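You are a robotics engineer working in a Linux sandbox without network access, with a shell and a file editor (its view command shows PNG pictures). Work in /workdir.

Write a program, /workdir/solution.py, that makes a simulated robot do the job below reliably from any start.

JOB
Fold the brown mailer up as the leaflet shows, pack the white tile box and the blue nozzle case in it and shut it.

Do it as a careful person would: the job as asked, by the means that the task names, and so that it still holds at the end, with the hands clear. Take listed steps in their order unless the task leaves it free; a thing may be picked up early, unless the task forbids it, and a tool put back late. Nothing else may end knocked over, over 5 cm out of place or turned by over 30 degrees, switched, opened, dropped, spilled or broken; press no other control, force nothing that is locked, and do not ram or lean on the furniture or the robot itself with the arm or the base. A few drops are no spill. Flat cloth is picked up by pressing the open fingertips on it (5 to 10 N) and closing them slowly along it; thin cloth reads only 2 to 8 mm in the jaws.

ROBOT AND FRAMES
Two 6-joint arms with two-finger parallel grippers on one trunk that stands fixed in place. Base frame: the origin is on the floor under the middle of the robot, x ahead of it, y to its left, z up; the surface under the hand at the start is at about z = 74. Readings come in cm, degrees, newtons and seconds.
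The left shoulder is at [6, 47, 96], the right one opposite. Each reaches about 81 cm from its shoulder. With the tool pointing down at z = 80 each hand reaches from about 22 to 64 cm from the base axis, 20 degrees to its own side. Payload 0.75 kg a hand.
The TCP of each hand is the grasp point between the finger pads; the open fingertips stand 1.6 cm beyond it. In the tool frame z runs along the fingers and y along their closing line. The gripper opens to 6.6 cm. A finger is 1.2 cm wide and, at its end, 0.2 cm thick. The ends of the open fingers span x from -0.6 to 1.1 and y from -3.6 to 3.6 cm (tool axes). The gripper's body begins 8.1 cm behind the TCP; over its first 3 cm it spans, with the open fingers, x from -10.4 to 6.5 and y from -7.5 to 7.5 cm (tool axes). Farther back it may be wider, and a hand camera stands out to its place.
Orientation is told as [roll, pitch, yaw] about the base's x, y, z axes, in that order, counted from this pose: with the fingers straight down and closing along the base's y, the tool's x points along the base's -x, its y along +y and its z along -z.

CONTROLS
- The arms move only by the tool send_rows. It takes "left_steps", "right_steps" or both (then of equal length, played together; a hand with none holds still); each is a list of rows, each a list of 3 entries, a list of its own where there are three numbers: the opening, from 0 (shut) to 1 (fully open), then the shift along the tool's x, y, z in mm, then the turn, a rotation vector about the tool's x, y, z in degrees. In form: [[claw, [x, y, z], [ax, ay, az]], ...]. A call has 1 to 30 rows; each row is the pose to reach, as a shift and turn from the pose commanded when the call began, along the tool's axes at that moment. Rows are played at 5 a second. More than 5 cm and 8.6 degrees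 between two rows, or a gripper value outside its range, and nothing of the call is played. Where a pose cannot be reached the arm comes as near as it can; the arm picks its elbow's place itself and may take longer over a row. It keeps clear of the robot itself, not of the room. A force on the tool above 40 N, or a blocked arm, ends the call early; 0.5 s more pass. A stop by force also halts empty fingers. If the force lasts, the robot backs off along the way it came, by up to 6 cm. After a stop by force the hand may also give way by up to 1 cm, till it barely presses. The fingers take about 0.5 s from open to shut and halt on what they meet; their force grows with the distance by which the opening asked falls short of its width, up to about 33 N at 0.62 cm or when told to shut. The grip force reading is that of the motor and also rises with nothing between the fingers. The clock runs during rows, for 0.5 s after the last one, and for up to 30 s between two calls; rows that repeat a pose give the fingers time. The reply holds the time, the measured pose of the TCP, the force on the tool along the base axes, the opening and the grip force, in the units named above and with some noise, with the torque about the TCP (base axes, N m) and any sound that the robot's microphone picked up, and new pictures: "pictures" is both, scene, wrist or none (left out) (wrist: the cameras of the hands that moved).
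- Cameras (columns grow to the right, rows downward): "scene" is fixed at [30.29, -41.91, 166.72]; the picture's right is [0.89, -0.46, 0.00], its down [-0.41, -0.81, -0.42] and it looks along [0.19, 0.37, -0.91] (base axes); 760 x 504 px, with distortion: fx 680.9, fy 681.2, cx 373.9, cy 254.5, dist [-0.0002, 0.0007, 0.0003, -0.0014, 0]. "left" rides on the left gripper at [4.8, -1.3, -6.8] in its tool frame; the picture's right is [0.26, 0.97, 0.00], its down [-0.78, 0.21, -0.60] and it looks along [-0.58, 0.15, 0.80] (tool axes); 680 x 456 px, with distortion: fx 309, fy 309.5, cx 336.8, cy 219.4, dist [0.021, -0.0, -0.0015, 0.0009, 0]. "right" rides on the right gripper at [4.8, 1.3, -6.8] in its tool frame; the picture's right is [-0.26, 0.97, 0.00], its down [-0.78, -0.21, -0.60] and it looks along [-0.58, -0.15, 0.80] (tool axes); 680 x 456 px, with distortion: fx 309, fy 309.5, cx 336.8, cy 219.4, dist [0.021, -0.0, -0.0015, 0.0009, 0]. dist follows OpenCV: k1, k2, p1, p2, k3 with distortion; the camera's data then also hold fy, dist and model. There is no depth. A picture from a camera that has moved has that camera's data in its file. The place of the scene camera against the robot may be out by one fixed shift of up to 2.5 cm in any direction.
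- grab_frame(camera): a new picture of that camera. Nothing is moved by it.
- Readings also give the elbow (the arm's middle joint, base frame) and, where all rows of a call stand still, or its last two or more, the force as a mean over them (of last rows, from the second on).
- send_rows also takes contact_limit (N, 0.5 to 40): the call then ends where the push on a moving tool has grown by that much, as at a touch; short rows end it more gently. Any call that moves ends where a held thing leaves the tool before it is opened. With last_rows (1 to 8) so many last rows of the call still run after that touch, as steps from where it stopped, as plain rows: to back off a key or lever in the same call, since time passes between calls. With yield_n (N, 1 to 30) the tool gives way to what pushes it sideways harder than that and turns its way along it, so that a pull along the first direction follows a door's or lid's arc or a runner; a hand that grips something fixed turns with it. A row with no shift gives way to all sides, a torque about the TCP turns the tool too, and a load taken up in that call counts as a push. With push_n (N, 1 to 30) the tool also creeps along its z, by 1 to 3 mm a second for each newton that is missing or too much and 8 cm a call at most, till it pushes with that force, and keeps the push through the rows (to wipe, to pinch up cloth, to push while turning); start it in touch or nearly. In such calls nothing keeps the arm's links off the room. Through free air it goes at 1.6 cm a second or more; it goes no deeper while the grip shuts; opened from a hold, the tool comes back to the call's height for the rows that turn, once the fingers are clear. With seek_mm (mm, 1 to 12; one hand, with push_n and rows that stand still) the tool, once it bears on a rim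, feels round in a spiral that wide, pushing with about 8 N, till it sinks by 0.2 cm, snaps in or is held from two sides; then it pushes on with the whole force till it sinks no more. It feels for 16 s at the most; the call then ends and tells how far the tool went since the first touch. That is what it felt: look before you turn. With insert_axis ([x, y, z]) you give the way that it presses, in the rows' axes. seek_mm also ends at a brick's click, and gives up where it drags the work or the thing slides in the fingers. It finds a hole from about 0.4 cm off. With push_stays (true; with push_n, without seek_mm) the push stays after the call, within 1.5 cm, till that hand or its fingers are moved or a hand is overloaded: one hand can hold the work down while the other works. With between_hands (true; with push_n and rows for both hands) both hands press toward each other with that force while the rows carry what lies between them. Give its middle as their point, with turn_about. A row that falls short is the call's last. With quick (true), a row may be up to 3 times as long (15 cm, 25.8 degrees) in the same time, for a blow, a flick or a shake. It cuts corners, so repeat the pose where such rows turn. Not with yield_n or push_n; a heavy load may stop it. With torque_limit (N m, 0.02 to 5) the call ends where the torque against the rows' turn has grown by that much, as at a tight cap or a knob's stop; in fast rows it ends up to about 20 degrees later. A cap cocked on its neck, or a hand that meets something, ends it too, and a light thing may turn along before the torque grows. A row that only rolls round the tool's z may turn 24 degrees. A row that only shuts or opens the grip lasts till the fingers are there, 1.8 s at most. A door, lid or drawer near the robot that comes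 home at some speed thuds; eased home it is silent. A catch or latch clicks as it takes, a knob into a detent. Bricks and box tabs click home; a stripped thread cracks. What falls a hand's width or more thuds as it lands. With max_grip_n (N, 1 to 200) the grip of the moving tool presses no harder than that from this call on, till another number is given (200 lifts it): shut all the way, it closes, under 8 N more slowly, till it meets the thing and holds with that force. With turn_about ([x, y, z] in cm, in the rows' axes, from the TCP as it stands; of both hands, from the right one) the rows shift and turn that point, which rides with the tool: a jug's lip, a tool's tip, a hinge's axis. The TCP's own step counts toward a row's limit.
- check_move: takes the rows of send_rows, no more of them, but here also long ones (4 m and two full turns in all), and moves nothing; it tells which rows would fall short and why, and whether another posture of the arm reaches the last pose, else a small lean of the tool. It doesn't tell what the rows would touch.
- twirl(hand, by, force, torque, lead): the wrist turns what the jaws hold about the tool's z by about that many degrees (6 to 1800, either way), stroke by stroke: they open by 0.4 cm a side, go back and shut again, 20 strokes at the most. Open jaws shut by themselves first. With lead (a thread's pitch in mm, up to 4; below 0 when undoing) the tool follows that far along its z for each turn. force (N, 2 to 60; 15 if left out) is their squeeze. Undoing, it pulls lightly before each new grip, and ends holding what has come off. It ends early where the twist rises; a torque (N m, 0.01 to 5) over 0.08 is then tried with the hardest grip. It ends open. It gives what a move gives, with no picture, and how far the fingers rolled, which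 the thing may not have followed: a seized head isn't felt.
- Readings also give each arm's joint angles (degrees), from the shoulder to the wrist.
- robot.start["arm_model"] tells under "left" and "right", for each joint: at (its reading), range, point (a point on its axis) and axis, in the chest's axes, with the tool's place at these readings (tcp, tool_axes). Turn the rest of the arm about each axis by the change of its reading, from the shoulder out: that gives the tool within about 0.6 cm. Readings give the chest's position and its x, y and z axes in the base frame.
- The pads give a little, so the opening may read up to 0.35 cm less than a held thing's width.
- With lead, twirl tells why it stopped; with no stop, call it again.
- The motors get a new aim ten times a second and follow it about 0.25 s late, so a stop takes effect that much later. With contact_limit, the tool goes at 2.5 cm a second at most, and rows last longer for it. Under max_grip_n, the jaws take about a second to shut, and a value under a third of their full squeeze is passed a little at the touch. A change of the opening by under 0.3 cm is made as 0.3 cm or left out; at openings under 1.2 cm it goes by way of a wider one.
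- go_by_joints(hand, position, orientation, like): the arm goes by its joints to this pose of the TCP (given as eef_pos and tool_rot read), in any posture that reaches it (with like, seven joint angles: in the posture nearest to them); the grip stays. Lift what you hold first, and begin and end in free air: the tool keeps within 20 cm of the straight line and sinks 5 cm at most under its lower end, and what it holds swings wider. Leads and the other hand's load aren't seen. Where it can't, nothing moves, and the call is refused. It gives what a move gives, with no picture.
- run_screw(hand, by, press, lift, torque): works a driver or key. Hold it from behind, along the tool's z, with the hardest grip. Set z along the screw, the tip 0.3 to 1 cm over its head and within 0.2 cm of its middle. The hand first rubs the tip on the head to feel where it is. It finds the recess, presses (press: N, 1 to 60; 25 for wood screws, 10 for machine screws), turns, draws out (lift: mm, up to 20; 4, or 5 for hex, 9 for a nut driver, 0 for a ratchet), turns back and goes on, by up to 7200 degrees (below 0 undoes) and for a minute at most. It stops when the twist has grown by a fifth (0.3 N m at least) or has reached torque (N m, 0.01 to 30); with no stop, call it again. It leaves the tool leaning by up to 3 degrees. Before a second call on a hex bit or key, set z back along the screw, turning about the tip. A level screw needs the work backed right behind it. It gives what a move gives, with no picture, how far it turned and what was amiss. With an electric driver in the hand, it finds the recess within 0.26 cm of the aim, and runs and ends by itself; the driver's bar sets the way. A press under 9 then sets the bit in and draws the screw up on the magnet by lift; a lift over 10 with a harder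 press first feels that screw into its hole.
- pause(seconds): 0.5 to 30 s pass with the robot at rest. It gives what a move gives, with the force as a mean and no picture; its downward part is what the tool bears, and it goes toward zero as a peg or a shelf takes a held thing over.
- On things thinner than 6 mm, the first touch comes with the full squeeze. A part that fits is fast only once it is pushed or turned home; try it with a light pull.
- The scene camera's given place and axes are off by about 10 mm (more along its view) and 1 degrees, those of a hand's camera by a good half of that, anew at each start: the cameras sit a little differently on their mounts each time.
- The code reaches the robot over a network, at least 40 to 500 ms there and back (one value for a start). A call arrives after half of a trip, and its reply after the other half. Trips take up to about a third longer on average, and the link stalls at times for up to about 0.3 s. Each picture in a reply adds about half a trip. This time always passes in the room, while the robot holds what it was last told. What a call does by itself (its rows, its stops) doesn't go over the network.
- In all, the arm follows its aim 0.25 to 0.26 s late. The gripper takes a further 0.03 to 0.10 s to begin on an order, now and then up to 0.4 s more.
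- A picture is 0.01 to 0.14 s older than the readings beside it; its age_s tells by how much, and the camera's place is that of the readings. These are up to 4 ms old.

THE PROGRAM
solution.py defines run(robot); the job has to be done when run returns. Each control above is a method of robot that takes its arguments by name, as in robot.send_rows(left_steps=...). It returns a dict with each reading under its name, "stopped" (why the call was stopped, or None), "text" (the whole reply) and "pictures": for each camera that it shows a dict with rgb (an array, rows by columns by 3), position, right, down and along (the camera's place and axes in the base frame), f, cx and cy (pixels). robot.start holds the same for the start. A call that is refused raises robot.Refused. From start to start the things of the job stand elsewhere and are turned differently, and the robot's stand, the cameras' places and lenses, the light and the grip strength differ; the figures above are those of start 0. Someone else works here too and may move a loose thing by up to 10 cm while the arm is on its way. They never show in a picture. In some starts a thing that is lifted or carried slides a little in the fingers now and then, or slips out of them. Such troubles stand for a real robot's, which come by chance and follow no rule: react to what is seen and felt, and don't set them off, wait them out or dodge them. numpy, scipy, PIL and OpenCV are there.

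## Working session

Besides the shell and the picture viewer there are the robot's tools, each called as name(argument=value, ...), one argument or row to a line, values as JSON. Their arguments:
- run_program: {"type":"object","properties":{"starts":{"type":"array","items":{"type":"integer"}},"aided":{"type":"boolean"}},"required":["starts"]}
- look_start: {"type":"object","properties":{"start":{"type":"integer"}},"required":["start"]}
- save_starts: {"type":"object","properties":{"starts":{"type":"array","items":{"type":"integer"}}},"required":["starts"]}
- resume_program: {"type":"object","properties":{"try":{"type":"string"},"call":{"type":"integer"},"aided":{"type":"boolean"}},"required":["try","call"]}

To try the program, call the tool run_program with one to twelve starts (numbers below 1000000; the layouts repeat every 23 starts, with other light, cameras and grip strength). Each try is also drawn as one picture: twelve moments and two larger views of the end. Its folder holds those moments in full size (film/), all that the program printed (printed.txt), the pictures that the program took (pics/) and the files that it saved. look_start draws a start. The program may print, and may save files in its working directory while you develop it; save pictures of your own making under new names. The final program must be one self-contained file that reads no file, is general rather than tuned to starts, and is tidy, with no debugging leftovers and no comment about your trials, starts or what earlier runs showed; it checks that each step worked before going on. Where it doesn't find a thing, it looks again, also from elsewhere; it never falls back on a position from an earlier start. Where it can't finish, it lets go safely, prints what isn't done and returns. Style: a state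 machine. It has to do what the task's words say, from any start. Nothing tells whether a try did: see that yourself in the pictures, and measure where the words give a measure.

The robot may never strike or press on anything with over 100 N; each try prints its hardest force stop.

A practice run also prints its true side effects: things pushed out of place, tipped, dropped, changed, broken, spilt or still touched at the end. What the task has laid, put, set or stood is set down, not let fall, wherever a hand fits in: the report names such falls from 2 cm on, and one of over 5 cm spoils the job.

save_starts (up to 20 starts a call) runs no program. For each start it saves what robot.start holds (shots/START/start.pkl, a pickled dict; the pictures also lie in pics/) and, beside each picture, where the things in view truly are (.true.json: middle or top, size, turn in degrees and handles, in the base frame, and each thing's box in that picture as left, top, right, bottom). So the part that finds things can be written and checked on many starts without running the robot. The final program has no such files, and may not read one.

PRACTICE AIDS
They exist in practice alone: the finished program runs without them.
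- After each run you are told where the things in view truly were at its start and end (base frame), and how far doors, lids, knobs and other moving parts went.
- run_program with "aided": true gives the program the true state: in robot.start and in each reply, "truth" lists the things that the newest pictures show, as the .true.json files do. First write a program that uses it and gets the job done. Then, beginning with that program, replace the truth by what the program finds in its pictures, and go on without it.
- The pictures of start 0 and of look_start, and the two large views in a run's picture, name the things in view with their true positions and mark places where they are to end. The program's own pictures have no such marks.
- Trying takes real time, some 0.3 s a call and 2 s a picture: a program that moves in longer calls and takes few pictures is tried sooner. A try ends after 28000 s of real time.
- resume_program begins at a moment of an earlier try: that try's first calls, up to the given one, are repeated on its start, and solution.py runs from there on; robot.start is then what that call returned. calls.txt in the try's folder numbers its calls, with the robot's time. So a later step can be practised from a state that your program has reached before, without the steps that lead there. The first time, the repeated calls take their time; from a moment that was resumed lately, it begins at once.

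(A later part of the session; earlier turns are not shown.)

```bash
cd /workdir; cat src/e_bench.py
```

```text
# -------------------------------------------------------------------- keys
# Where a hand has to be to work on a panel, in the mailer's frame.

def leaning(angle, R):
    """Tool axes with the wrist swung toward the lid."""
    return rot(angle * EY) @ R


def wall_key(hand, angle=90, grip=0, press=0, height=3.7, tilt=0, y=4.8):
    """The fingers astride the front wall; a tilt raises the far side of the mailer."""
    s = SIDE[hand]
    edge, tilted = 8.33 * s * EY, rot(-s * tilt * EX)
    p = vec(-4.64, y * s, CARD / 2) + rot((angle - 90) * EY) @ (height * EZ)
    return Key(edge + tilted @ (p - edge), tilted @ leaning(max(angle, 83) - 90, aim(hand, 0, 70, 180)), grip, -press * EZ)


def wing_pose(hand, back, lid, wing):
    return fold({"back": back, "lid": lid, hand + " wing": wing})[hand + " wing"]


def wing_key(hand, back, slope, wing, grip, force=ZERO, x=14.5, y=9):
    """The fingers astride a wing, from its tip. Slope is the lid's angle to the table."""
    R, t = wing_pose(hand, back, slope - back, wing)
    return Key(R @ vec(x, SIDE[hand] * y, CARD / 2) + t, tool(-SIDE[hand] * R[:, 1], -R[:, 0]), grip, force)


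def flap_key(hand, outer, top, inner, elevation, grip, along, gap=.1):
    """The upper finger against the outside of an inner side wall."""
    s = SIDE[hand]
    angles = {hand + " outer": outer, hand + " top": top, hand + " inner": inner}
    p = spot(angles, hand + " inner", 0, s * (15.1 + along), -gap)[0]
    return finger_key(p, aim(hand, 0, elevation, -90), grip, vec(0, -s * sin(elevation), cos(elevation)))


def tuck_key(hand, lid, tuck, grip=0, force=ZERO, y=5.2):
    """The fingers astride the tuck flap, from its end."""
    R, t = fold({"back": 90, "lid": lid, "tuck": tuck})["tuck"]
    return pad_key(R @ vec(22.6, SIDE[hand] * y, CARD / 2) + t, tool(-SIDE[hand] * R[:, 1], R[:, 0]), grip, force)


def backstop_key(hand, gap=0, rise=0, push=0):
    """Two open fingers behind the back wall."""
    R = aim(hand, 0, 56, -90)
    R = rot(21 * R[:, 1] * np.sign(R[1, 1])) @ R
    return Key(vec(4.8 + gap, .6 * SIDE[hand], 4 + rise) - R[:, 0], R, .8, -push * EX)


def guide_key(hand, lid, tuck, lean, grip, gap=0, force=ZERO):
    """The open hand over the lid's edge with its front finger on the tuck flap."""
    p = spot({"back": 90, "lid": lid, "tuck": tuck}, "tuck", 23.9, .8 * SIDE[hand], -gap)[0]
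    return finger_key(p + .2 * EZ, leaning(-lean, aim(hand, 0, 66, 180)), grip, -EX, force)


def guide_force(lid, tuck):
    """The force on the tuck flap that balances the springs of both creases."""
    tuck_moment, lid_moment = (.25 * m for m in (min(tuck - 48, .415 * tuck + 7), .415 * lid + 7))
    across = max(0, tuck_moment / 4.2)
    along = (across * (4.2 + 8.95 * cos(tuck)) - lid_moment) / (8.95 * sin(tuck))
    a = lid + tuck
    return (across * vec(-cos(a), 0, -sin(a)) + along * vec(sin(a), 0, -cos(a))) * [.5, 1, .7]


def lid_key(hand, lid, lean, grip, press):
    """The open hand over the lid's edge with its rear finger on the lid."""
    p = spot({"back": 90, "lid": lid}, "lid", 14.85, .8 * SIDE[hand])[0]
    return finger_key(p + .2 * EZ, leaning(-lean, aim(hand, 0, 66, 180)), grip, EX, -press * EZ)


def thing_key(hand, place, height, grip, slant=0):
    """The fingers astride a thing, in the base frame. Coming down at a slant keeps it in the camera's view."""
    turn = rot((wrap(place.yaw + 40 * SIDE[hand], 180) - 40 * SIDE[hand]) * EZ)
    return pad_key(place.p + height * turn @ vec(-slant, 0, 1), turn @ leaning(-10, tool(-EZ, -EX)), grip)


# ------------------------------------------------------------------- bench

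GRASP_HEIGHT = .4
SLANT = .36
# Where the hands wait, by turns, while the table is searched.
LOOKOUTS = ((28, 32), (44, 32), (34, 16))


class Bench(Rig):
    """Keeps track of the mailer and the things, and has the skills that several steps share."""

    def __init__(self, robot):
        super().__init__(robot)
        self.cameras = Cameras(self)
        self.mailer = None
        self.places = {}
        self.loads = {}
        self.workplace = None
        self.holder = None
        self.grip_frame = None

    # Looking

    def adopt(self, mailer):
        self.mailer, self.origin, self.axes = mailer, mailer.origin, mailer.axes

    def look(self, *hands, shift=.6, turn=3):
        """Update the mailer from the scene camera and these hands' cameras. Tells how far it has moved."""
        views = [self.cameras.view(camera) for camera in ("scene", *hands)]
        known, creep = self.mailer, 3
        known.doubt = {crease: np.hypot(doubt, creep) if doubt > .1 else doubt for crease, doubt in known.doubt.items()}
        seen = known.observe(views, shift, turn)
        if max(map(seen.misfit, views)) > 6:
            moved = copy.copy(known)
            moved.search(views[0], 14, 30)
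            moved.doubt = {crease: max(doubt, 12) if doubt > .1 else doubt for crease, doubt in known.doubt.items()}
            seen = max(seen, moved.observe(views, 1, 4), key=lambda mailer: mailer.cover(views))
        require(seen.misfit(views[0]) < 40, "the mailer does not look as it should")
        seen.doubt = {crease: np.clip(doubt, 1, 8) if known.doubt[crease] > .1 else .01 for crease, doubt in seen.doubt.items()}
        self.adopt(seen)
        return norm(seen.origin - known.origin) + abs(wrap(seen.yaw - known.yaw)) / 6

    def vantage(self, hand):
        """The key from which a hand sees the mailer from the side."""
        return self.cameras.key(hand, aim(hand, 40, 52, -90), vec(3, 2 * SIDE[hand], 4), 29)

    def inspect(self, *hands):
        self.travel({hand: [self.vantage(hand)] for hand in hands})
        return self.look(*hands)

    def stand_back(self, x, y):
        self.travel({hand: [self.from_base(Key(vec(x, y * s, TABLE + 26), aim(hand, 0, 78, -90), 1))]
                     for hand, s in SIDE.items()})

    # Holding the mailer

    def pinch(self, hand, key, force=30):
        """Shut the fingers at a key, and make sure that there is card between them."""
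        self.go({hand: [key]}, dwell=2, max_grip_n=force)
        require(self.arms[hand].width > .1, "the fingers missed the card")

    def press_base(self, hand, x, y, R):
        """Hold the mailer down with the shut fingertips."""
        tip = vec(x, y, CARD + max(0, -R[2, 0]))
        self.go({hand: [Key(tip + 3 * EZ, R, 0)]}, step=3.5)
        self.go({hand: [Key(tip + .9 * EZ, R, 0), Key(tip, R, 0), Key(tip, R, 0, -13 * EZ)]}, step=1.2)

    def braced(self, hand, keys):
        """Paths for both hands, with the other one bearing what this one pushes sideways."""
        still = self.key(OTHER[hand])
        return {hand: keys, OTHER[hand]: [still._replace(force=vec(*-.9 * key.force[:2], still.force[2])) for key in keys]}

    def held(self, *arguments, **options):
        """A wall key for the hand that holds the mailer, which goes by where it took hold."""
        key, (origin, axes) = wall_key(self.holder, *arguments, **options), self.grip_frame
        return self.from_base(key._replace(p=origin + axes @ key.p, R=axes @ key.R))

    def pinch_wall(self, hand, angle):
        self.pinch(hand, wall_key(hand, angle), 25)
        self.go({hand: [wall_key(hand, angle, press=4), wall_key(hand, press=10)]})
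        self.mailer.expect("front", 90, 1)
        self.leave_wall()
        self.holder, self.grip_frame = hand, (self.origin, self.axes)

    def take_wall(self, hand):
        """Hold the mailer by its front wall with this hand alone, and slide it back if it has strayed."""
        if self.holder != hand:
            for _ in range(3):
                angle = np.clip(self.mailer["front"], 60, 90)
                self.travel({hand: [wall_key(hand, angle, .5, height=9.5)]})
                if self.look() < 1:
                    break
            self.go({hand: [wall_key(hand, angle, .5, height=8), wall_key(hand, angle, .5), wall_key(hand, angle, .2)]}, step=1.5)
            self.pinch_wall(hand, angle)
        if self.strayed() > 2:
            origin, axes = self.grip_frame
            turn = self.workplace.axes @ self.axes.T
            self.go({hand: [self.held(press=1)]})
            self.grip_frame = self.workplace.origin + turn @ (origin - self.origin), turn @ axes
            self.go({hand: [self.held(press=1), self.held(press=10)]}, turn=3)
            self.adopt(self.mailer.changed(np.r_[self.workplace.origin - self.origin, rotvec(turn), np.zeros(len(CREASES))]))
            self.look()

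    def leave_wall(self, angle=90):
        if self.holder:
            hand = self.holder
            self.go({hand: [self.held(angle), self.held(angle, .4)]}, dwell=2)
            self.go({hand: [self.held(angle, .4, height=8.5), self.held(angle, .4, height=10, y=10)]}, step=2)
            self.holder = None

    def strayed(self):
        return norm(self.origin - self.workplace.origin) + abs(wrap(self.mailer.yaw - self.workplace.yaw)) / 4

    def withdraw(self, hand):
        """Let go of whatever a hand holds and draw it out the way its fingers point."""
        arm = self.arms[hand]
        arm.goal, arm.force = arm.measured.copy(), ZERO
        key = self.key(hand)._replace(grip=min(1, (arm.width + 1) / 6.6))
        back = -key.R[:, 2] * np.clip(20 - key.p[2], 0, 6)
        self.go({hand: [key]}, dwell=2)
        self.go({hand: [shifted(key, back), shifted(key, back + max(0, 12 - (key.p + back)[2]) * EZ)]}, step=1.5)

    # Handling the things

    def spot_thing(self, thing, cameras, middle, reach, base=TABLE):
        for camera in cameras:
            for place in find_thing(thing, self.cameras.view(camera), middle, reach, base):
                return place
        return None

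    def find(self, *things):
        """Search the table for things, with the hands here and there."""
        self.places.update(dict.fromkeys(things))
        for lookout in LOOKOUTS:
            self.stand_back(*lookout)
            for view in map(self.cameras.view, ("scene", *SIDE)):
                for thing in things:
                    seen = [place for place in find_thing(thing, view, vec(42, 0, TABLE), 62, TABLE) if 15 < place.p[0] < 72]
                    self.places[thing] = self.places[thing] or next(iter(seen), None)
                if all(map(self.places.get, things)):
                    return
        raise Trouble(" and ".join(f"the {thing.name}" for thing in things if not self.places[thing]) + " cannot be seen")

    def reaches(self, hand, place):
        return all(self.posture(hand, self.from_base(thing_key(hand, place, height, 1, SLANT))) is not None for height in (0, 12))

    def slide(self, hand, thing, by, R, floor=0):
        """Slide a thing with the fingertips on top of it; the shift and the tool's axes are in the base frame."""
        key = self.from_base(pad_key(vec(*self.places[thing].p[:2], TABLE + floor + thing.height), R))
        way = self.axes.T @ by
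        pressed = key._replace(force=-4 * EZ + unit(way))
        self.places[thing] = None
        self.travel({hand: [shifted(key, 8 * EZ)]})
        self.go({hand: [shifted(key, 1.5 * EZ), key, pressed, shifted(pressed, way)]})
        self.lift(hand, 8 * EZ)

    def pull_nearer(self, hand, thing):
        """Slide a thing that lies too far off toward the shoulder."""
        p = self.places[thing].p
        away = (p - self.arms[hand].shoulder) * [1, 1, 0]
        for lean in (22, 32, 42):
            R = rot(heading(away) * EZ) @ leaning(-lean, tool(-EZ, -EX))
            if self.posture(hand, self.from_base(Key(p + 10 * EZ, R, 0))) is not None:
                break
        self.slide(hand, thing, -unit(away) * max(3, norm(away) - 56), R)

    def pick(self, thing):
        """Take a thing by its long sides, looking again on the way down. Gives the hand that holds it."""
        for _ in range(5):
            if not self.places[thing]:
                self.find(thing)
            place = self.places[thing]
            hand = "left" if place.p[1] > self.workplace.origin[1] else "right"
            if not self.reaches(hand, place):
                self.pull_nearer(hand, thing)
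                continue
            self.travel({hand: [self.from_base(thing_key(hand, place, 12, 1, SLANT))]})
            for height, drift in ((6, 3), (3.5, 1), (GRASP_HEIGHT, 1)):
                seen = self.places[thing] = self.spot_thing(thing, (hand, "scene"), place.p, 14)
                if not seen or norm(seen.p - place.p) > drift or not self.reaches(hand, seen):
                    self.lift(hand, max(0, 12 - self.key(hand).p[2]) * EZ)
                    break
                place = seen
                key = self.from_base(thing_key(hand, place, height, 1, SLANT * (height > 1)))
                self.go({hand: [shifted(key, 2.5 * EZ), key]}, step=1.2 if height < 1 else 2)
                if height == 3.5:
                    self.settle(hand)
            else:
                self.places[thing], self.loads[hand] = None, (thing, place)
                require(self.at(hand)[2] < 1.2, f"a finger came down on the {thing.name}")
                self.go({hand: [key._replace(grip=0)]}, dwell=2, max_grip_n=12)
                self.check_grip(hand, thing)
                return hand
        raise Trouble(f"the {thing.name} could not be picked up")

    def put_back(self, hand):
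        """If a hand still carries a thing, lower it where it was taken up."""
        if hand in self.loads:
            thing, place = self.loads.pop(hand)
            self.check_grip(hand, thing)
            key, goal = self.key(hand), self.from_base(thing_key(hand, place, GRASP_HEIGHT, 0))
            height = 8.5 if abs(key.p[1]) < 20 else key.p[2]
            self.go({hand: [k._replace(p=vec(*k.p[:2], height)) for k in (key, goal)] + [goal]}, step=1.2, dwell=1)

    def check_grip(self, hand, thing):
        require(abs(self.arms[hand].width - thing.width) < .6, f"the {thing.name} is not in the hand")

    def set_down(self, hand, thing, key):
        """Lower a thing that hangs over its place, allowing for how it sits in the fingers."""
        self.check_grip(hand, thing)
        p, R = self.arms[hand].tip(self.arms[hand].measured)
        between = p + .45 * R[:, 0]
        seen = self.spot_thing(thing, (hand,), between, 3, between[2] - GRASP_HEIGHT)
        if seen:
            key = shifted(key, self.axes.T @ (between - seen.p) * [1, 1, 0])
        self.go({hand: [key._replace(p=vec(*key.p[:2], self.key(hand).p[2]))]})
        self.settle(hand)
        self.go({hand: [shifted(key, 1.5 * EZ)]}, step=1.5)
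        self.go({hand: [key]}, step=.5, dwell=1)
        opened = key._replace(grip=(thing.width + .7) / 6.6)
        self.go({hand: [opened]}, dwell=2)
        del self.loads[hand]
        self.go({hand: [shifted(opened, 11 * EZ)]}, step=2)
```

```bash
cd /workdir; sed -n 1,380p src/f_job.py
```

```text
# --------------------------------------------------------------------- job

class State(Enum):
    """The steps of the job in their order; each says what it is to achieve."""
    SURVEY = "find the mailer and the things"
    CLEAR = "make room for the folding"
    CENTRE = "slide the blank between the hands"
    CALIBRATE = "measure the hands against the blank"
    FRONT = "fold the front wall up"
    BACK = "fold the back wall up"
    RIGHT_EARS = "fold the right ears in"
    LEFT_EARS = "fold the left ears in"
    LEFT_SIDE = "fold and lock the left side wall"
    SQUARE = "set the back wall upright"
    RIGHT_SIDE = "fold and lock the right side wall"
    SEAT = "press both side walls home"
    PACK_TILES = "pack the tile box"
    PACK_NOZZLES = "pack the nozzle case"
    RIGHT_WING = "bend the lid's right wing"
    LEFT_WING = "bend the lid's left wing"
    TUCK = "bend the tuck flap"
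    SHUT = "shut the lid"
    DONE = "leave the hands clear"


ATTEMPTS = 5
# The pose of the mailer that suits both arms best, and the room that the hands need low over the table around it.
BEST_X = 35.3
HANDS_ROOM = ((-4, 9, 35), (9, 21, 25))
# Azimuth, elevation and roll of the hand for the calibration pictures.
FIRST_VIEWS = ((0, 80, -90), (30, 55, -90), (0, 55, -140), (0, 35, 180), (0, 70, 180), (0, 85, 0))
SECOND_VIEWS = ((0, 85, -40), (0, 50, -90), (45, 50, -90), (40, 50, -150), (0, 20, 180), (0, 55, 150), (0, 70, 180))
# Places on the blank where a fingertip can drag it.
DRAG_POINTS = [(x, y * s) for x, y in ((0, 5), (0, 11.5), (0, 18), (7.7, 5.5), (15, 4), (22, 2)) for s in (1, -1)]


class Job(Bench):
    """The state machine. A step raises Trouble where it has not worked, and is then tried anew."""

    def __init__(self, robot):
        super().__init__(robot)
        self.state = State.SURVEY
        self.attempts = Counter()
        self.clearance = None
        self.parked = {}

    def steps(self):
        """What each state does. A step may give the state to go to; else the next one follows."""
        return {
            State.SURVEY: self.survey,
            State.CLEAR: self.make_room,
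            State.CENTRE: self.centre,
            State.CALIBRATE: self.refine_calibration,
            State.FRONT: lambda: self.raise_front("right"),
            State.BACK: lambda: self.raise_back("left"),
            State.RIGHT_EARS: lambda: self.fold_ears("right"),
            State.LEFT_EARS: lambda: self.fold_ears("left"),
            State.LEFT_SIDE: lambda: self.fold_side("left"),
            State.SQUARE: lambda: self.square_back("left"),
            State.RIGHT_SIDE: lambda: self.fold_side("right"),
            State.SEAT: self.seat_sides,
            State.PACK_TILES: lambda: self.pack(TILES, 2.5),
            State.PACK_NOZZLES: lambda: self.pack(NOZZLES, -2.9),
            State.RIGHT_WING: lambda: self.fold_wing("right"),
            State.LEFT_WING: lambda: self.fold_wing("left"),
            State.TUCK: lambda: self.fold_tuck("left"),
            State.SHUT: lambda: self.shut("left"),
        }

    def run(self):
        order, steps = list(State), self.steps()
        while self.state is not State.DONE and self.attempts[self.state] < ATTEMPTS:
            self.attempts[self.state] += 1
            try:
                self.state = steps[self.state]() or order[order.index(self.state) + 1]
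            except (Trouble, self.robot.Refused) as trouble:
                print(f"Could not {self.state.value}: {trouble}.")
                self.let_go()
        with suppress(Trouble, self.robot.Refused):
            self.stand_back(*LOOKOUTS[0])
        if self.state is State.DONE:
            print("The mailer is folded, packed and shut.")
        else:
            print("Not done: " + "; ".join(state.value for state in order[order.index(self.state):-1]) + ".")

    def let_go(self):
        """Free both hands, the holding one last, and see how the mailer has been left."""
        for hand in sorted(SIDE, key=lambda hand: hand == self.holder):
            with suppress(Trouble, self.robot.Refused):
                self.put_back(hand)
            with suppress(Trouble, self.robot.Refused):
                self.withdraw(hand)
        self.holder = None
        if self.workplace:
            doubts = self.mailer.doubt
            doubts.update({crease: max(doubt, 15) for crease, doubt in doubts.items() if doubt > .1})
            with suppress(Trouble, self.robot.Refused):
                self.inspect(*SIDE)

    # Getting ready

    def survey(self):
        for lookout in LOOKOUTS:
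            self.stand_back(*lookout)
            blank, scenes = Mailer(vec(36, 0, TABLE), 0), [self.cameras.view("scene")]
            if blank.search(scenes[0], 40, 180) > .4:
                break
        else:
            raise Trouble("the mailer is not to be seen")
        self.cameras.start_series(blank)
        self.cameras.sight(scenes[0])
        for hand, s in SIDE.items():
            middle = blank.origin + 4 * blank.axes[:, 0]
            target = vec(np.clip(middle[0], 38, 42), s * np.clip(s * middle[1] + 5, -10, 22), TABLE)
            for angles in FIRST_VIEWS:
                key = self.from_base(self.cameras.key(hand, aim(hand, *angles), target, 26))
                if self.posture(hand, key) is not None:
                    self.travel({hand: [key]})
                    self.cameras.sight(self.cameras.view(hand))
            scenes.append(self.cameras.view("scene"))
            self.stand_back(*LOOKOUTS[hand == "right"])
        self.adopt(self.cameras.calibrate())
        scenes.append(self.cameras.view("scene"))
        for view in scenes:
            view.position, view.axes = scenes[-1].position, scenes[-1].axes
        self.find(TILES, NOZZLES)
        self.clearance = TableMap(scenes, self.mailer, self.places.values())
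        self.workplace = self.choose_workplace()

    def choose_workplace(self):
        """The pose near the best one in which the base lies well on the table and the lid runs into nothing."""
        def cost(blank):
            base, *_, lid, tuck = blank.polygons()[:5]
            want = np.r_[3 - self.clearance(base), .5 - self.clearance(np.vstack([lid, tuck]))]
            return 2 * max(0, want.max()) + abs(blank.origin[1])

        return min((Mailer(vec(BEST_X, y, TABLE), 0) for y in range(-3, 2)), key=cost)

    def on_the_way(self, share):
        """The blank after this share of its way to the workplace."""
        goal = self.workplace
        return Mailer(self.origin + share * (goal.origin - self.origin),
                      self.mailer.yaw + share * wrap(goal.yaw - self.mailer.yaw))

    def room_around(self, points):
        """How far points lie from where the blank will slide and the hands will work."""
        swept = np.vstack([POINTS[::3] @ blank.axes.T + blank.origin for blank in map(self.on_the_way, np.linspace(0, 1, 11))])
        x, y, _ = ((points - self.workplace.origin) @ self.workplace.axes).T
        return np.min([cKDTree(swept).query(points)[0]]
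                      + [np.max([near - x, x - far, np.abs(y) - side], 0) for near, far, side in HANDS_ROOM], 0)

    def make_room(self):
        if not all(self.places.values()):
            self.find(TILES, NOZZLES)
        for _ in range(4):
            in_the_way = [thing for thing, place in self.places.items() if self.room_around(place.p[None])[0] < 4.5
                          and not (thing in self.parked and norm(place.p - self.parked[thing]) < 3)]
            if not in_the_way:
                return
            self.park(in_the_way[0])
            self.find(TILES, NOZZLES)
        raise Trouble("a thing keeps getting in the way")

    def park(self, thing):
        """Move a thing to the nearest spot where it is out of the way."""
        hand = self.pick(thing)
        key, start = self.key(hand), self.loads[hand][1]
        spots = grid(vec(44, SIDE[hand] * 30), 30, 2, TABLE).reshape(-1, 3)
        room = np.min([self.room_around(spots) - 5.5, self.clearance(spots) - 5.5]
                      + [np.linalg.norm(spots - place.p, axis=1) - 12 for place in self.places.values() if place], 0)
        merit = 8 * np.minimum(room, 0) + np.minimum(room, 2) - np.linalg.norm(spots - start.p, axis=1) / 4
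        places = (Place(p, -25 * SIDE[hand]) for p in spots[np.argsort(-merit)] if 28 < p[0] < 57)
        place = next(place for place in places if self.reaches(hand, place))
        goal = self.from_base(thing_key(hand, place, GRASP_HEIGHT, 0))
        self.go({hand: [shifted(key, 2.6 * EZ), shifted(goal, 2.6 * EZ)]}, step=1.5)
        self.set_down(hand, thing, goal)
        self.parked[thing] = place.p

    def plan_drag(self):
        """Where on the blank each hand presses, and what share of the way they can take it."""
        for share in (1, .6, .3):
            ends = [self.mailer, self.on_the_way(share)]
            usable = {hand: [point for point in DRAG_POINTS if all(self.can_drag(hand, blank, point) for blank in ends)]
                      for hand in SIDE}

            def merit(pair):
                left, right = vec(*pair[0], 0), vec(*pair[1], 0)
                apart = min((blank.axes @ (left - right))[1] for blank in ends)
                return min(apart, 22) - .3 * norm((left + right) / 2 - 2 * EX) if apart > 12 else -np.inf

            pairs = [(left, right) for left in usable["left"] for right in usable["right"]]
            if pairs and max(map(merit, pairs)) > -np.inf:
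                return dict(zip(SIDE, max(pairs, key=merit))), share
        raise Trouble("the hands cannot both reach the blank")

    def can_drag(self, hand, blank, point):
        p = blank.origin + blank.axes @ vec(*point, 0)
        return p[0] > 27 and self.posture(hand, self.drag_key(hand, blank, point, -2)) is not None

    def drag_key(self, hand, blank, point, height=0, force=ZERO):
        p = blank.origin + blank.axes @ vec(*point, CARD + height)
        return self.from_base(Key(p, aim(hand, 0, 68, 180), 0, force))

    def centre(self):
        for tolerance in (.8, .8, 1, 1.3, 1.6, 2, 2):
            if self.look(shift=1) > 3:
                return State.CLEAR
            if self.strayed() < tolerance:
                return None
            points, share = self.plan_drag()
            self.travel({hand: [self.drag_key(hand, self.mailer, points[hand], 5)] for hand in SIDE})
            if self.look() > 1.5:
                return State.CLEAR
            self.go({hand: [self.drag_key(hand, self.mailer, points[hand], *down) for down in ((1,), (0,), (0, -6 * EZ))]
                     for hand in SIDE}, step=1.2)
            way, paths = [self.on_the_way(u) for u in np.linspace(0, share, 5)], {}
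            for hand, point in points.items():
                paths[hand] = [self.drag_key(hand, b, point, 0, -6 * EZ + 2 * unit(
                    b.origin - a.origin + (b.axes - a.axes) @ vec(*point, 0))) for a, b in zip(way, way[1:])]
            self.go(paths, dwell=1)
            self.go({hand: [self.drag_key(hand, way[-1], points[hand], height) for height in (0, 5)] for hand in SIDE}, step=2)
            self.adopt(way[-1])
        raise Trouble("the blank does not stay where it is put")

    def refine_calibration(self):
        self.cameras.start_series(self.mailer)
        for angles in SECOND_VIEWS:
            self.travel({hand: [self.cameras.key(hand, aim(hand, *angles), vec(3, 11 * s, 0), 23)] for hand, s in SIDE.items()})
            for hand in SIDE:
                self.cameras.sight(self.cameras.view(hand))
        self.travel({hand: [self.vantage(hand)] for hand in SIDE})
        for camera in ("scene", *SIDE):
            self.cameras.sight(self.cameras.view(camera))
        self.adopt(self.cameras.calibrate())

    # Front and back wall

    def raise_front(self, hand):
        """One hand holds the base down. The other lifts the wall's edge by friction, then gets under it."""
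        other, s = OTHER[hand], SIDE[hand]
        pressing, prying = aim(other, 0, 65, 180), leaning(-10, aim(hand, 0, 70, 180))
        over_edge = Key(vec(-7.5, 8 * s, 4 + 6 * sin(self.mailer["front"])), prying, 1)
        self.travel({other: [Key(vec(.8, -.5 * s, 4), pressing, 0)], hand: [shifted(over_edge, EZ)]})
        if self.look() > 1:
            raise Trouble("the blank has been moved")
        if self.strayed() > 2.5 and self.mailer["front"] < 4:
            return State.CENTRE
        self.press_base(other, .8, -.5 * s, pressing)
        for depth in (.1, .3, -.05, .45):
            if self.mailer["front"] > 4:
                break
            self.pry(hand, prying, 0, 30, depth)
            self.mailer.expect("front", 8, 6)
            self.look(hand)
        require(self.mailer["front"] > 4, "its edge stays on the table")
        self.pry(hand, prying, self.mailer["front"], 85)
        self.mailer.expect("front", 40, 25)
        self.go(self.braced(hand, [wall_key(hand, 86, .3, height=4.2), wall_key(hand, 88, .2)]), step=.4)
        self.pinch_wall(hand, 88)
        self.lift(other, vec(0, -5 * s, 7))
        return None

    def pry(self, hand, R, start, end, depth=0):
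        """Swing the front wall up with one pad pressed against its edge; the finger begins this deep in the table."""
        hinge, length = vec(-4.64, 4.8 * SIDE[hand], 0), 6.06
        beyond = min(1.3, 1.3 * length * sin(start))

        def outward(angle):
            return vec(-cos(angle), 0, sin(angle))

        def force(angle):
            lift = np.clip((angle - start - 4) / 4, 0, 2.5)
            return -np.interp(angle, (15, 60), (7, 3.2)) * outward(angle) + lift * outward(angle + 90)

        def key(angle, gap=0, rise=0, push=ZERO, grip=1):
            at = finger_key(hinge + length * outward(angle) + beyond * R[:, 2] + vec(-gap, 0, rise), R, grip, -EX, push)
            return shifted(at, max(0, finger_key(rise * EZ, R, grip, -EX).p[2] - at.p[2]) * EZ)

        self.go({hand: [key(start, .8, 2.5), key(start, .6, 1)]}, step=2)
        self.settle(hand)
        self.go({hand: [key(start, .5, rise) for rise in (.6, .3, -depth)]})
        self.go(self.braced(hand, [key(start, gap, -depth) for gap in (.25, 0)]
                            + [key(start, 0, -depth, share * force(start)) for share in (.25, .5, .75, 1)]))
        if start < 4:
            self.go({hand: [key(start, 0, rise, force(start)) for rise in np.arange(-depth, .25, .03)]})
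            self.go({hand: [key(start, 0, rise, force(start)) for rise in np.arange(.25, .6, .03)]})
        rise = np.r_[np.arange(.6 * (start < 4), 1.1, .15), np.arange(1.3, 9, .3)]
        angles = [angle for angle in start + np.degrees(rise / length) if angle <= max(end, start)]
        if self.lag(hand)[0] < -1.5:
            self.go(self.braced(hand, [key(start, 0, 2)]))
            return
        self.go(self.braced(hand, [key(a, push=force(a), grip=np.interp(a, (50, 85), (1, .5))) for a in angles]))
        if end < 80:
            last = angles[-1]
            self.go(self.braced(hand, [key(last, push=force(last) / 2), key(last), key(last, .5), key(last, 1.2)]))

    def wing_state(self, hand):
        return self.mailer["back"], self.mailer["back"] + self.mailer["lid"], self.mailer[hand + " wing"]

    def take_wing(self, hand, back, slope, wing):
        """Pinch a wing that stands off the table, tilting it to this angle. Tells where on it the fingers are."""
        def key(grip, y=9):
            return wing_key(hand, *self.wing_state(hand), grip, y=y)._replace(R=wing_key(hand, back, slope, wing, 0).R)

        self.travel({hand: [shifted(key(.6, 15), 2 * EZ)]})
        self.go({hand: [key(.6, 13.5), key(.6), key(.2)]}, step=1.5)
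        self.pinch(hand, wing_key(hand, back, slope, wing, 0))
        return self.grip_on_wing(hand, back, slope, wing)

    def grip_on_wing(self, hand, back, slope, wing):
        R, t = wing_pose(hand, back, slope - back, wing)
        x, y, _ = R.T @ (self.at(hand) - t)
        return {"x": x, "y": abs(y)}

    def raise_back(self, hand):
        """Draw the back wall well past upright by a wing of the lid, so that it stays up."""
        other, s = OTHER[hand], SIDE[hand]
        pressing, flat = leaning(-10, aim(other, 0, 68, 180)), self.mailer["back"] < 12
        if flat:
            under = [finger_key(vec(15, s * y, z), wing_key(hand, 0, 0, 42, 0).R, .5, -EZ)
                     for y, z in ((14.5, 5), (14, .7), (10.3, .7))]
            self.take_wall(other)
            self.travel({hand: under[:2]})
            self.slip_under(hand, under[2], 10)
            self.go({other: [self.held(100, press=6), self.held(130, press=6)]}, dwell=1)
            self.go({other: [self.held(90, press=4), self.held(72), self.held(72, .35)]}, dwell=1)
            self.go({other: [self.held(72, .35, height=8), Key(vec(-3, 0, 8), pressing, 0)]}, step=2)
            self.holder = None
            self.mailer.expect("front", 68, 4)
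            self.mailer.expect(hand + " wing", 8, 4)
            self.mailer.expect("back", 2, 2)
            self.mailer.expect("lid", 0, 2)
            self.look()
        else:
            self.travel({other: [Key(vec(-2, 0, 10), pressing, 0)]})
        self.press_base(other, -1.8, 1.5 * s, pressing)
        start = self.mailer["back"]
        if flat:
            self.go({hand: [wing_key(hand, 3, 3, 38, .4, x=13.8, y=8.2)]})
            self.pinch(hand, wing_key(hand, 3, 3, 38, 0, x=13.8, y=8.2), 33)
            grip = self.grip_on_wing(hand, 1, 3, 38)
        else:
            grip = self.take_wing(hand, *self.wing_state(hand)[:2], 34)

        def path(back):
            along, across = vec(cos(back), 0, sin(back)), vec(-sin(back), 0, cos(back))
            force = -np.interp(back, (6, 30), (0, 2.5)) * along + np.interp(back, (3, 15, 40, 65), (0, 2, 2.5, 3.8)) * across
            slope = np.interp(back, (0, 25, 45, 70, 135), (0, 24, 34, 36, 42))
            return wing_key(hand, back, slope, np.interp(back, (6, 45, 122), (38, 30, 26)), 0, force, **grip)

        for crease, angle, doubt in (("back", 45, 20), ("lid", -30, 15), (hand + " wing", 17, 5)):
            self.mailer.expect(crease, angle, doubt)
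        self.follow(hand, path, [angle for angle in (18, 35, 50, 65, 82, 99, 115, 130) if angle > start + 5])
        rest = wing_key(hand, 72, 30, 25, 0, **grip)
        self.go(self.braced(hand, [wing_key(hand, 100, 38, 25, 0, -2 * EZ, **grip), rest, rest._replace(grip=.4)]), step=1)
        self.go({hand: [wing_key(hand, 72, 30, 25, .4, x=13.8, y=14)]}, step=2)
        self.lift(other, 8 * EZ)
        self.mailer.expect("back", 64, 12)
        self.mailer.expect("lid", -44, 8)
        self.inspect(*SIDE)
        require(self.mailer["back"] > 45, "it has sprung back")

    def slip_under(self, hand, key, tilt):
        """The holding hand tips the mailer, so that the other can get a finger under its far side."""
        self.go({self.holder: [self.held(), self.held(tilt=tilt)]}, turn=3)
        self.go({hand: [key]})
        self.go({self.holder: [self.held(), self.held(88, press=13)]}, turn=3)

    def follow(self, hand, path, marks):
        """Go along a path from mark to mark, pushing the harder the more the hand trails."""
        push = 0
        for mark in marks:
            key, ahead = path(mark), unit(path(mark + .5).p - path(mark - .5).p)
            for _ in range(3):
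                self.go(self.braced(hand, [key._replace(force=key.force + push * ahead)]), step=.6)
                behind = self.lag(hand) @ ahead
                push = np.clip(push + 1.2 * behind, -2, 4)
                if behind < .7:
```

```bash
cd /workdir; sed -n 381,700p src/f_job.py
```

```text
                    break

    # Ears and side walls

    def fold_ears(self, hand):
        self.take_wall(OTHER[hand])
        for _ in range(3):
            if self.mailer[hand + " back ear"] < 35:
                self.fold_back_ear(hand)
            if self.mailer[hand + " front ear"] < 55:
                self.flatten_ear(hand, "front")
            self.inspect(hand)
            if self.mailer[hand + " back ear"] >= 35 and self.mailer[hand + " front ear"] >= 55:
                return
        raise Trouble("an ear still stands out")

    def fold_back_ear(self, hand):
        ear, R, rest = hand + " back ear", aim(hand, 0, 45, -90), self.mailer["back"]
        up = max(rest + 5, 80)

        def key(angle, back, along=3, gap=0, push=0):
            p, n = spot({"back": back, ear: angle}, ear, 7.9, (8 + along) * SIDE[hand], -.1 - gap)
            return pad_key(p - .45 * n, R, 0, push * n)

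        first, last = key(-5, rest, gap=.7), key(70, rest, gap=1.5)
        self.travel({hand: [shifted(first, -4 * R[:, 2])]})
        self.go({hand: [first]}, step=1.5)
        self.mailer.expect(ear, 55, 25)
        self.go({hand: [key(20, up, push=1), key(50, up, push=1.2), key(90, up, 2.7, push=1.2), key(130, up - 5, 3.2, push=1.2)]})
        self.go({hand: [key(95, rest, 2.8), last, shifted(last, -3 * R[:, 2])]}, step=1.5)
        self.mailer.expect("back", rest - 4, 6)

    def flatten_ear(self, hand, wall):
        """From above, push an ear of an upright wall nearly flat on it, so that it springs back to about square."""
        ear, s = f"{hand} {wall} ear", 1 if wall == "back" else -1
        R = leaning(-24 if wall == "back" else 8, aim(hand, 0, 72, -90))

        def key(angle, gap=0, rise=0, push=0):
            p, n = spot({wall: 90, ear: angle}, ear, 8.4 * s, 11 * SIDE[hand], -.1 - gap)
            return pad_key(p - .55 * n + rise * EZ, R, 0, push * n)

        start = max(-5, min(self.mailer[ear] - 25, 40))
        self.travel({hand: [key(start, .8, 4.5)]})
        self.go({hand: [key(start, .8)]}, step=2)
        self.mailer.expect(ear, 82, 12 if start > 0 else 28)
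        self.go(self.braced(hand, [key(a, push=np.interp(a, (110, 170), (0, 3))) for a in range(10, 171, 20) if a > start]), dwell=1)
        self.go(self.braced(hand, [key(150), key(130), key(130, rise=4.5)]), step=1.5)

    def fold_side(self, hand):
        """Raise the outer wall, roll the inner wall over the ears and work its tab into the slot."""
        other, s = OTHER[hand], SIDE[hand]
        creases = [f"{hand} {name}" for name in ("outer", "top", "inner")]
        self.take_wall(other)
        outer, top, inner = (self.mailer[crease] for crease in creases)
        if outer < 15 and self.mailer["back"] > 78:
            self.flatten_ear(hand, "back")
        if outer < 15 and self.attempts[self.state] > 1:
            self.flatten_ear(hand, "front")
        stages = [(25, 15, 0, 45, 0, 3.5), (55, 18, 0, 45, 0, 3), (90, 20, 5, 45, 0, 2.5), (90, 20, 5, 45, .85, 2.5),
                  (90, 50, 10, 50, .9, 2.5), (90, 85, 10, 58, .85, 2.8), (90, 90, 40, 68, .7, 3.5), (90, 80, 80, 75, .4, 3.6)]
        if outer < 15:
            under = [Key(vec(.45, s * y, z), aim(hand, 0, 45, -90), 0) for y, z in ((23, 7), (23, .7), (19.2, .7))]
            self.travel({hand: under[:1]})
            self.go({hand: under[1:2]}, step=2)
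            self.slip_under(hand, under[2], 8)
        else:
            rolled = top + inner > 50
            present = (outer, top, inner, 45, .9 * rolled, 2.5)
            self.travel({hand: [shifted(flap_key(hand, *present, gap=1.5), vec(0, 3 * s, 3))]})
            self.go({hand: [flap_key(hand, *present, gap=1.5), flap_key(hand, *present)]}, step=1)
            stages = [(80, 60, inner, 50, .9, 2.5), (90, 85, inner, 58, .85, 2.8)] + stages[6:] if rolled else stages[1:]
        for crease, angle in zip(creases, (50, 45, 40)):
            self.mailer.expect(crease, angle, 20)
        for stage in stages:
            self.go({hand: [flap_key(hand, *stage)], other: [self.held(87 if stage[0] < 90 else 90, press=12)]}, step=.6)
        clicked = self.latch(hand)
        for crease, angle in zip(creases, (90, 85, 95) if clicked else (54, 54, 44)):
            self.mailer.expect(crease, angle, 4 if clicked else 18)
        self.inspect(hand)
        require(self.mailer[creases[0]] > 80 and self.mailer[creases[1]] + self.mailer[creases[2]] > 150, "its tab has not caught")
        for crease in creases + [hand + " front ear", hand + " back ear"]:
            self.mailer.expect(crease, 90, .01)

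    def latch(self, hand):
        """Squeeze the double wall and rock it, which works the inner wall down. Tells whether the tab clicked."""
        s, clicks = SIDE[hand], self.clicks

        def rock(*stages):
            for elevation, grip in stages:
                key = Key(vec(.45, s * (7.9 if elevation > 85 else 7.6), 2.9), aim(hand, 0, elevation, -90), grip)
                self.go({hand: [key]}, turn=3, dwell=1, max_grip_n=25)

        rock((88, 0))
        for _ in range(4):
            if self.clicks > clicks:
                break
            rock(*((88, .3), (78, .33), (78, 0)) if self.arms[hand].width < 1.15 else ((80, 0), (72, 0)), (84, 0), (93, 0))
        self.go({hand: [Key(vec(.45, s * 8, 2.9), aim(hand, 0, 90, -90), .45)]}, dwell=2)
        self.lift(hand, 6.5 * EZ)
        return self.clicks > clicks

    def seat(self, *hands):
        """Press on top of side walls, so that their tabs are right home."""
        tops = {hand: pad_key(vec(0, 7.85 * SIDE[hand], 6.35), aim(hand, 0, 74, -90)) for hand in hands}
        self.travel({hand: [shifted(top, 4 * EZ)] for hand, top in tops.items()})
        self.go({hand: [shifted(top, .9 * EZ)] for hand, top in tops.items()}, step=2)
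        self.settle(*hands)
        self.go({hand: [top, top._replace(force=-12 * EZ)] for hand, top in tops.items()}, dwell=1)
        self.go({hand: [top, shifted(top, 5 * EZ)] for hand, top in tops.items()}, step=2)

    def square_back(self, hand):
        """Push the back wall home against the finished side wall, by a wing of the lid."""
        self.take_wall(OTHER[hand])
        for most in (8, 11):
            back, slope, wing = self.wing_state(hand)
            if back > 82:
                break
            wing += 5
            grip = self.take_wing(hand, back, slope, wing)
            self.go({self.holder: [self.held(press=15)]})
            self.mailer.expect("back", 80, 12)
            for angle, push in ((back + 6, 1), (70, 2), (76, 2.5), (82, 3), (88, 3.5), (92, 4), (92, 6), (92, most)):
                if angle > back:
                    key = wing_key(hand, angle, 20, wing, 0, vec(-push, 0, -.2 * push), **grip)
                    self.go(self.braced(hand, [key]), step=.4, dwell=1)
            rest = wing_key(hand, 88, 45, wing, 0, **grip)
            self.go(self.braced(hand, [wing_key(hand, 90, 20, wing, 0, **grip), rest, rest._replace(grip=.4)]))
            self.go({hand: [wing_key(hand, 88, 45, wing, .4, x=13.8, y=15)], self.holder: [self.held(press=10)]}, step=2)
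            self.mailer.expect("back", 87, 10)
            self.inspect(hand)
            if self.mailer["back"] < 82:
                self.mailer.expect("back", 80, 12)
                self.look(hand)
        require(self.mailer["back"] > 82, "it has sprung back")
        self.seat(hand)

    def seat_sides(self):
        self.leave_wall()
        self.travel({hand: [self.vantage(hand)] for hand in SIDE})
        self.look(*SIDE)
        self.seat(*SIDE)
        self.inspect(*SIDE)

    # Packing

    def lies_inside(self, thing):
        """Whether a thing lies on the base, clear of where the lid's flaps go."""
        place = self.places.get(thing)
        if not place:
            return False
        p, R = self.local(place.p, rot(place.yaw * EZ))
        x, y = np.abs(R[:2, :2]) @ (thing.length / 2, thing.width / 2)
        return -4.15 < p[0] - x and p[0] + x < 4.9 and abs(p[1]) + y < 6.9

    def pack(self, thing, y):
        if not self.places[thing]:
            self.find(thing)
        lies = self.axes.T @ (self.places[thing].p - self.origin)
        if abs(lies[0]) > 4.6 or abs(lies[1]) > 8:
            hand = self.carry_in(thing, y)
        else:
            hand = "left" if y > 0 else "right"
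            if not self.lies_inside(thing):
                self.slide(hand, thing, self.axes @ (vec(.4, y, lies[2]) - lies), aim(hand, 0, 80, 180), CARD)
        self.inspect(hand)
        self.places[thing] = self.spot_thing(thing, (hand, "scene"), self.origin, 9, TABLE + CARD)
        require(self.lies_inside(thing), "it does not lie well in the mailer")

    def carry_in(self, thing, y):
        """Bring a thing low over the table to the mailer's side, and over the wall. Gives the hand that did it."""
        hand = self.pick(thing)

        def key(x, y, height):
            return self.from_base(thing_key(hand, Place(self.origin + self.axes @ vec(x, y, 0), self.mailer.yaw), height, 0))

        beside = 22 * SIDE[hand]
        self.go({hand: [shifted(self.key(hand), 2 * EZ), key(0, beside, 2.5)]}, step=1.5)
        self.check_grip(hand, thing)
        self.look(OTHER[hand])
        self.go({hand: [key(0, .8 * beside, 8.5), key(.4, y, 8.5)]}, step=2)
        self.look(OTHER[hand])
        self.set_down(hand, thing, key(.4, y, CARD + GRASP_HEIGHT))
        return hand

    # The lid

    def fold_wing(self, hand):
        self.take_wall(OTHER[hand])
        self.inspect(hand)
        if self.mailer[hand + " wing"] < 45:
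            self.bend_wing(hand)
            self.inspect(hand)
            require(self.mailer[hand + " wing"] > 40, "it has sprung back")
        if self.mailer[hand + " wing"] < 82:
            self.flatten_wing(hand)
            self.inspect(hand)
            require(self.mailer[hand + " wing"] > 78, "it has sprung back")

    def bend_wing(self, hand):
        """Take a wing from the lid's edge and turn it past the right angle."""
        s, (back, slope, wing) = SIDE[hand], self.wing_state(hand)

        def key(slope, wing, grip=0, gap=0):
            Q, t = wing_pose(hand, back, slope - back, wing)
            slant = np.interp(wing, (30, 115), (first_slant, 30))
            R = tool(-Q[:, 0] * cos(slant) - s * Q[:, 1] * sin(slant), s * Q[:, 1])
            return pad_key(Q @ vec(15.8, s * 9.9, CARD / 2) + t - gap * R[:, 2], R, grip)

        for first_slant in (34, 42, 50, 58):
            if self.posture(hand, shifted(key(slope, wing, .5, 4), .7 * EX)) is not None:
                break
        self.travel({hand: [shifted(key(slope, wing, .5, 4), vec(0, 3 * s, 3)), key(slope, wing, .5, 4)]})
        self.go({hand: [key(slope, wing, .5), key(slope, wing, .2)]}, step=1.5)
        self.pinch(hand, key(slope, wing), 33)
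        self.mailer.expect(hand + " wing", 58, 15)
        self.go({hand: [key(np.interp(a, (wing, 100), (slope, 68)), a) for a in (30, 50, 70, 90, 105, 120) if a > wing]}, dwell=1)
        self.go({hand: [key(62, 90), key(54, 60), key(54, 60, .3)]})
        self.go({hand: [key(54, 60, .3, 4.5)]}, step=2)

    def flatten_wing(self, hand):
        """Squeeze a bent wing flat on the lid, so that it springs back no farther than square."""
        s = SIDE[hand]
        Q, t = fold(self.mailer.angles)["lid"]

        def key(y, front, rear):
            p = Q @ vec(15.9, s * y, (front + rear) / 2) + t
            return pad_key(p, tool(-s * Q[:, 1], -Q[:, 0]), (front - rear) / 6.6)

        def swung(angle, rear):
            return key(7.2 + 3.6 * cos(angle), 3.6 * sin(angle) + .3, rear)

        self.travel({hand: [shifted(key(14, 3.4, -1.2), vec(0, 2 * s, 4)), key(14, 3.4, -1.2)]})
        self.go({hand: [key(9.5, 3.4, -1.2)]}, step=1.5, max_grip_n=20)
        self.mailer.expect(hand + " wing", 90, 12)
        self.go({hand: [swung(75, -1.1), swung(95, -1), swung(115, -.5), swung(135, -.1), swung(155, 0)]})
        self.go({hand: [key(3.6, CARD, CARD)]}, dwell=2)
        self.go({hand: [swung(150, -.5), swung(120, -.9), swung(90, -1), key(12, 3.9, -1)]}, step=1.2)
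        self.go({hand: [shifted(key(16, 3.9, -1), 4 * EZ)]}, step=3)

    def place_backstop(self, hand, *cameras):
        self.travel({hand: [backstop_key(hand, 2.2, 7.5)]})
        self.look(*cameras)
        self.go({hand: [backstop_key(hand, 1.2)]}, step=2)
        self.go({hand: [backstop_key(hand)]}, dwell=1)

    def fold_tuck(self, hand):
        """Bring the lid half over by the tuck flap and crease the flap there, against the other hand."""
        other = OTHER[hand]
        lid, tuck = self.mailer["back"] + self.mailer["lid"] - 90, self.mailer["tuck"]
        if lid < -15:
            self.take_wall(other)
        self.travel({hand: [tuck_key(hand, lid, tuck, .5, y=12)]})
        self.go({hand: [tuck_key(hand, lid, tuck, .5), tuck_key(hand, lid, tuck, .2)]}, step=1.5)
        self.pinch(hand, tuck_key(hand, lid, tuck), 25)
        self.mailer.expect("tuck", 45, 20)
        if self.holder:
            self.go({hand: [tuck_key(hand, -40, angle) for angle in (20, 40, 60, 85) if angle > tuck]}, dwell=1)
            self.leave_wall()
            self.travel({other: [self.vantage(other)]})
        self.mailer.expect("lid", 0, 20)
        stages = ((-20, 85, 2), (0, 85, 3), (15, 80, 3), (28, 75, 2.5), (36, 75, 2), (42, 85, 2))
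        self.go({hand: [tuck_key(hand, a, b, 0, -press * EZ) for a, b, press in stages if a > min(lid, 40)]})
        self.mailer.expect("lid", 47, 5)
        self.mailer.expect("tuck", 75, 8)
        self.look(other)
        self.place_backstop(other)
        self.go({hand: [tuck_key(hand, 42, 102, 0, vec(2.3, 0, -1.5))], other: [backstop_key(other, push=1.8)]}, dwell=1)
        self.go({hand: [tuck_key(hand, 22, 55), tuck_key(hand, 18, 52, .25)], other: [backstop_key(other)]}, dwell=1)
        self.go({hand: [tuck_key(hand, 16, 52, .25, y=12)]}, step=1.5)
        self.mailer.expect("lid", 11, 10)
        self.mailer.expect("tuck", 52, 10)
        self.inspect(hand)
        require(self.mailer["tuck"] > 35, "it has sprung back")

    def shut(self, hand):
        """Lead the tuck flap in behind the front wall with one finger, then press the lid home with the other."""
        other, s = OTHER[hand], SIDE[hand]
        if norm(self.key(other).p - backstop_key(other).p) > 3:
            self.place_backstop(other, hand)
        lid, tuck = self.mailer["back"] + self.mailer["lid"] - 90, self.mailer["tuck"]
        above = guide_key(hand, lid, tuck, 12, 1, 2.5)
        self.travel({hand: [shifted(above, vec(0, 9 * s, 2)), above]})
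        self.go({hand: [guide_key(hand, lid, tuck, 12, 1, .6)]}, step=1.5)
        self.settle(hand)
        self.mailer.expect("lid", 55, 20)
        self.mailer.expect("tuck", 65, 20)
        for stage in ((22, 54, 12, 1), (31, 58, 12, 1), (38, 63, 12, 1), (43, 70, 12, 1), (46, 78, 13, 1), (48, 88, 15, 1),
                      (49, 98, 17, 1), (50, 108, 20, .9), (52, 113, 21, .8), (56, 113, 21, .8), (60, 111, 21, .8)):
            if sum(stage[:2]) > lid + tuck:
                force = guide_force(*stage[:2])
                self.go({hand: [guide_key(hand, *stage, force=force)], other: [backstop_key(other, push=.8 * force[0])]},
                        step=.4, dwell=1)
        self.go({hand: [lid_key(hand, 61, 18, .8, 3.5)]}, step=.4, dwell=1)
        self.go({hand: [lid_key(hand, 62, 12, 1, 4)], other: [backstop_key(other)]}, step=.3, turn=3, dwell=1)
        self.go({other: [backstop_key(other, 2), backstop_key(other, 2.7, 7)]}, step=1.5)
        for angle, lean, press in ((66, 0, 4.5), (75, -8, 5), (84, -10, 6), (91, -10, 8), (92, -10, 12)):
            self.go({hand: [lid_key(hand, angle, lean, 1, press)]}, step=.4, turn=4, dwell=1)
        self.lift(hand, 8 * EZ)
        self.mailer.expect("lid", 85, 18)
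        self.mailer.expect("tuck", 85, 20)
        self.inspect(*SIDE)
        require(self.mailer["back"] + self.mailer["lid"] > 175 and self.mailer["tuck"] > 75, "it has sprung open")


def run(robot):
    Job(robot).run()
```

resume_program(
  try="051_start0",
  call=89,
  aided=true,
)

```text
start 0: the program ran to its end; ended at 219 s after 47 calls; force stops 0; side effects: lab mailer is still touched; picture: runs/052_start0/film.png
truly, at the start (base frame, cm): brown mailer middle [39.3, -17.6, 74.1], turned -97.0 degrees; white tile box middle [43.8, 12.0, 74.8], turned -64.0 degrees; brown mailer inside top [39.7, -17.6, 74.3], turned -97.0 degrees; blue nozzle case middle [60.2, -37.0, 74.9], turned -65.0 degrees; brown mailer right inner wall middle [37.2, -35.6, 74.1], turned to -0.0 degrees (shut 90.0, open 0.0); brown mailer right wall top middle [37.6, -32.3, 74.1], turned to -0.0 degrees (shut 90.0, open 0.0); brown mailer right outer wall middle [38.0, -28.9, 74.1], turned to -0.0 degrees (shut 90.0, open 0.0); brown mailer right front ear middle [30.6, -26.7, 74.1], turned to -0.0 degrees (shut 90.0, open 0.0); brown mailer right back ear middle [45.6, -28.4, 74.1], turned to 0.0 degrees (shut 90.0, open 0.0); brown mailer right lid wing middle [53.3, -28.7, 74.1], turned to 0.0 degrees (shut 90.0, open 0.0); brown mailer left front ear middle [32.9, -6.8, 74.1], turned to -0.0 degrees (shut 90.0, open 0.0); brown mailer front wall middle [31.6, -16.7, 74.1], turned to 0.0 degrees (shut 90.0, open 0.0); brown mailer back wall middle [46.9, -18.5, 74.1], turned to -0.0 degrees (shut 90.0, open 0.0); brown mailer left inner wall middle [41.3, 0.4, 74.1], turned to -0.0 degrees (shut 90.0, open 0.0); brown mailer left wall top middle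 [40.9, -2.9, 74.1], turned to -0.0 degrees (shut 90.0, open 0.0); brown mailer left outer wall middle [40.5, -6.3, 74.1], turned to -0.0 degrees (shut 90.0, open 0.0)
truly, at the end (base frame, cm): brown mailer middle [39.1, -0.4, 74.1], turned -68.0 degrees; white tile box middle [52.1, 32.1, 74.8], turned -25.0 degrees; brown mailer inside top [39.5, -0.3, 74.3], turned -68.0 degrees; blue nozzle case middle [60.2, -37.0, 74.9], turned -65.0 degrees; brown mailer back wall middle [46.3, 2.5, 74.2], turned to 0.0 degrees (shut 90.0, open 0.0); brown mailer front wall middle [32.0, -3.3, 74.2], turned to 0.3 degrees (shut 90.0, open 0.0); brown mailer right front ear middle [35.9, -12.5, 74.2], turned to 0.0 degrees (shut 90.0, open 0.0); brown mailer left outer wall middle [34.8, 10.2, 74.2], turned to 0.0 degrees (shut 90.0, open 0.0); brown mailer right outer wall middle [43.4, -11.0, 74.2], turned to 0.2 degrees (shut 90.0, open 0.0); brown mailer left wall top middle [33.6, 13.3, 74.2], turned to 0.1 degrees (shut 90.0, open 0.0); brown mailer left front ear middle [28.4, 6.0, 74.2], turned to 0.0 degrees (shut 90.0, open 0.0); brown mailer lid middle [53.3, 5.3, 74.2], turned to -0.0 degrees (shut 90.0, open 0.0); brown mailer right back ear middle [49.9, -6.9, 74.2], turned to 0.2 degrees (shut 90.0, open 0.0); brown mailer right wall top middle [44.7, -14.1, 74.2], turned to 0.2 degrees (shut 90.0, open 0.0); brown mailer left lid wing middle [49.7, 14.0, 74.2], turned to 0.0 degrees (shut 90.0, open 0.0); brown mailer left inner wall middle [32.3, 16.4, 74.2], turned to -0.0 degrees (shut 90.0, open 0.0)
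truly, parts that move: brown mailer right inner wall turns from 90 (shut) to 0 (open) degrees: -0 at the start, -0 to -0 on the way, 0 at the end; brown mailer right wall top turns from 90 (shut) to 0 (open) degrees: -0 at the start, -0 to 0.2 on the way, 0.2 at the end; brown mailer right outer wall turns from 90 (shut) to 0 (open) degrees: -0 at the start, -0 to 0.2 on the way, 0.2 at the end; brown mailer right front ear turns from 90 (shut) to 0 (open) degrees: -0 at the start, -0 to -0 on the way, 0 at the end; brown mailer right back ear turns from 90 (shut) to 0 (open) degrees: 0 at the start, 0 to 0.2 on the way, 0.2 at the end; brown mailer right lid wing turns from 90 (shut) to 0 (open) degrees: 0 at the start, 0 to 0 on the way, 0 at the end; brown mailer left front ear turns from 90 (shut) to 0 (open) degrees: -0 at the start, -0 to -0 on the way, 0 at the end; brown mailer front wall turns from 90 (shut) to 0 (open) degrees: 0 at the start, 0 to 6.1 on the way, 0.3 at the end
```

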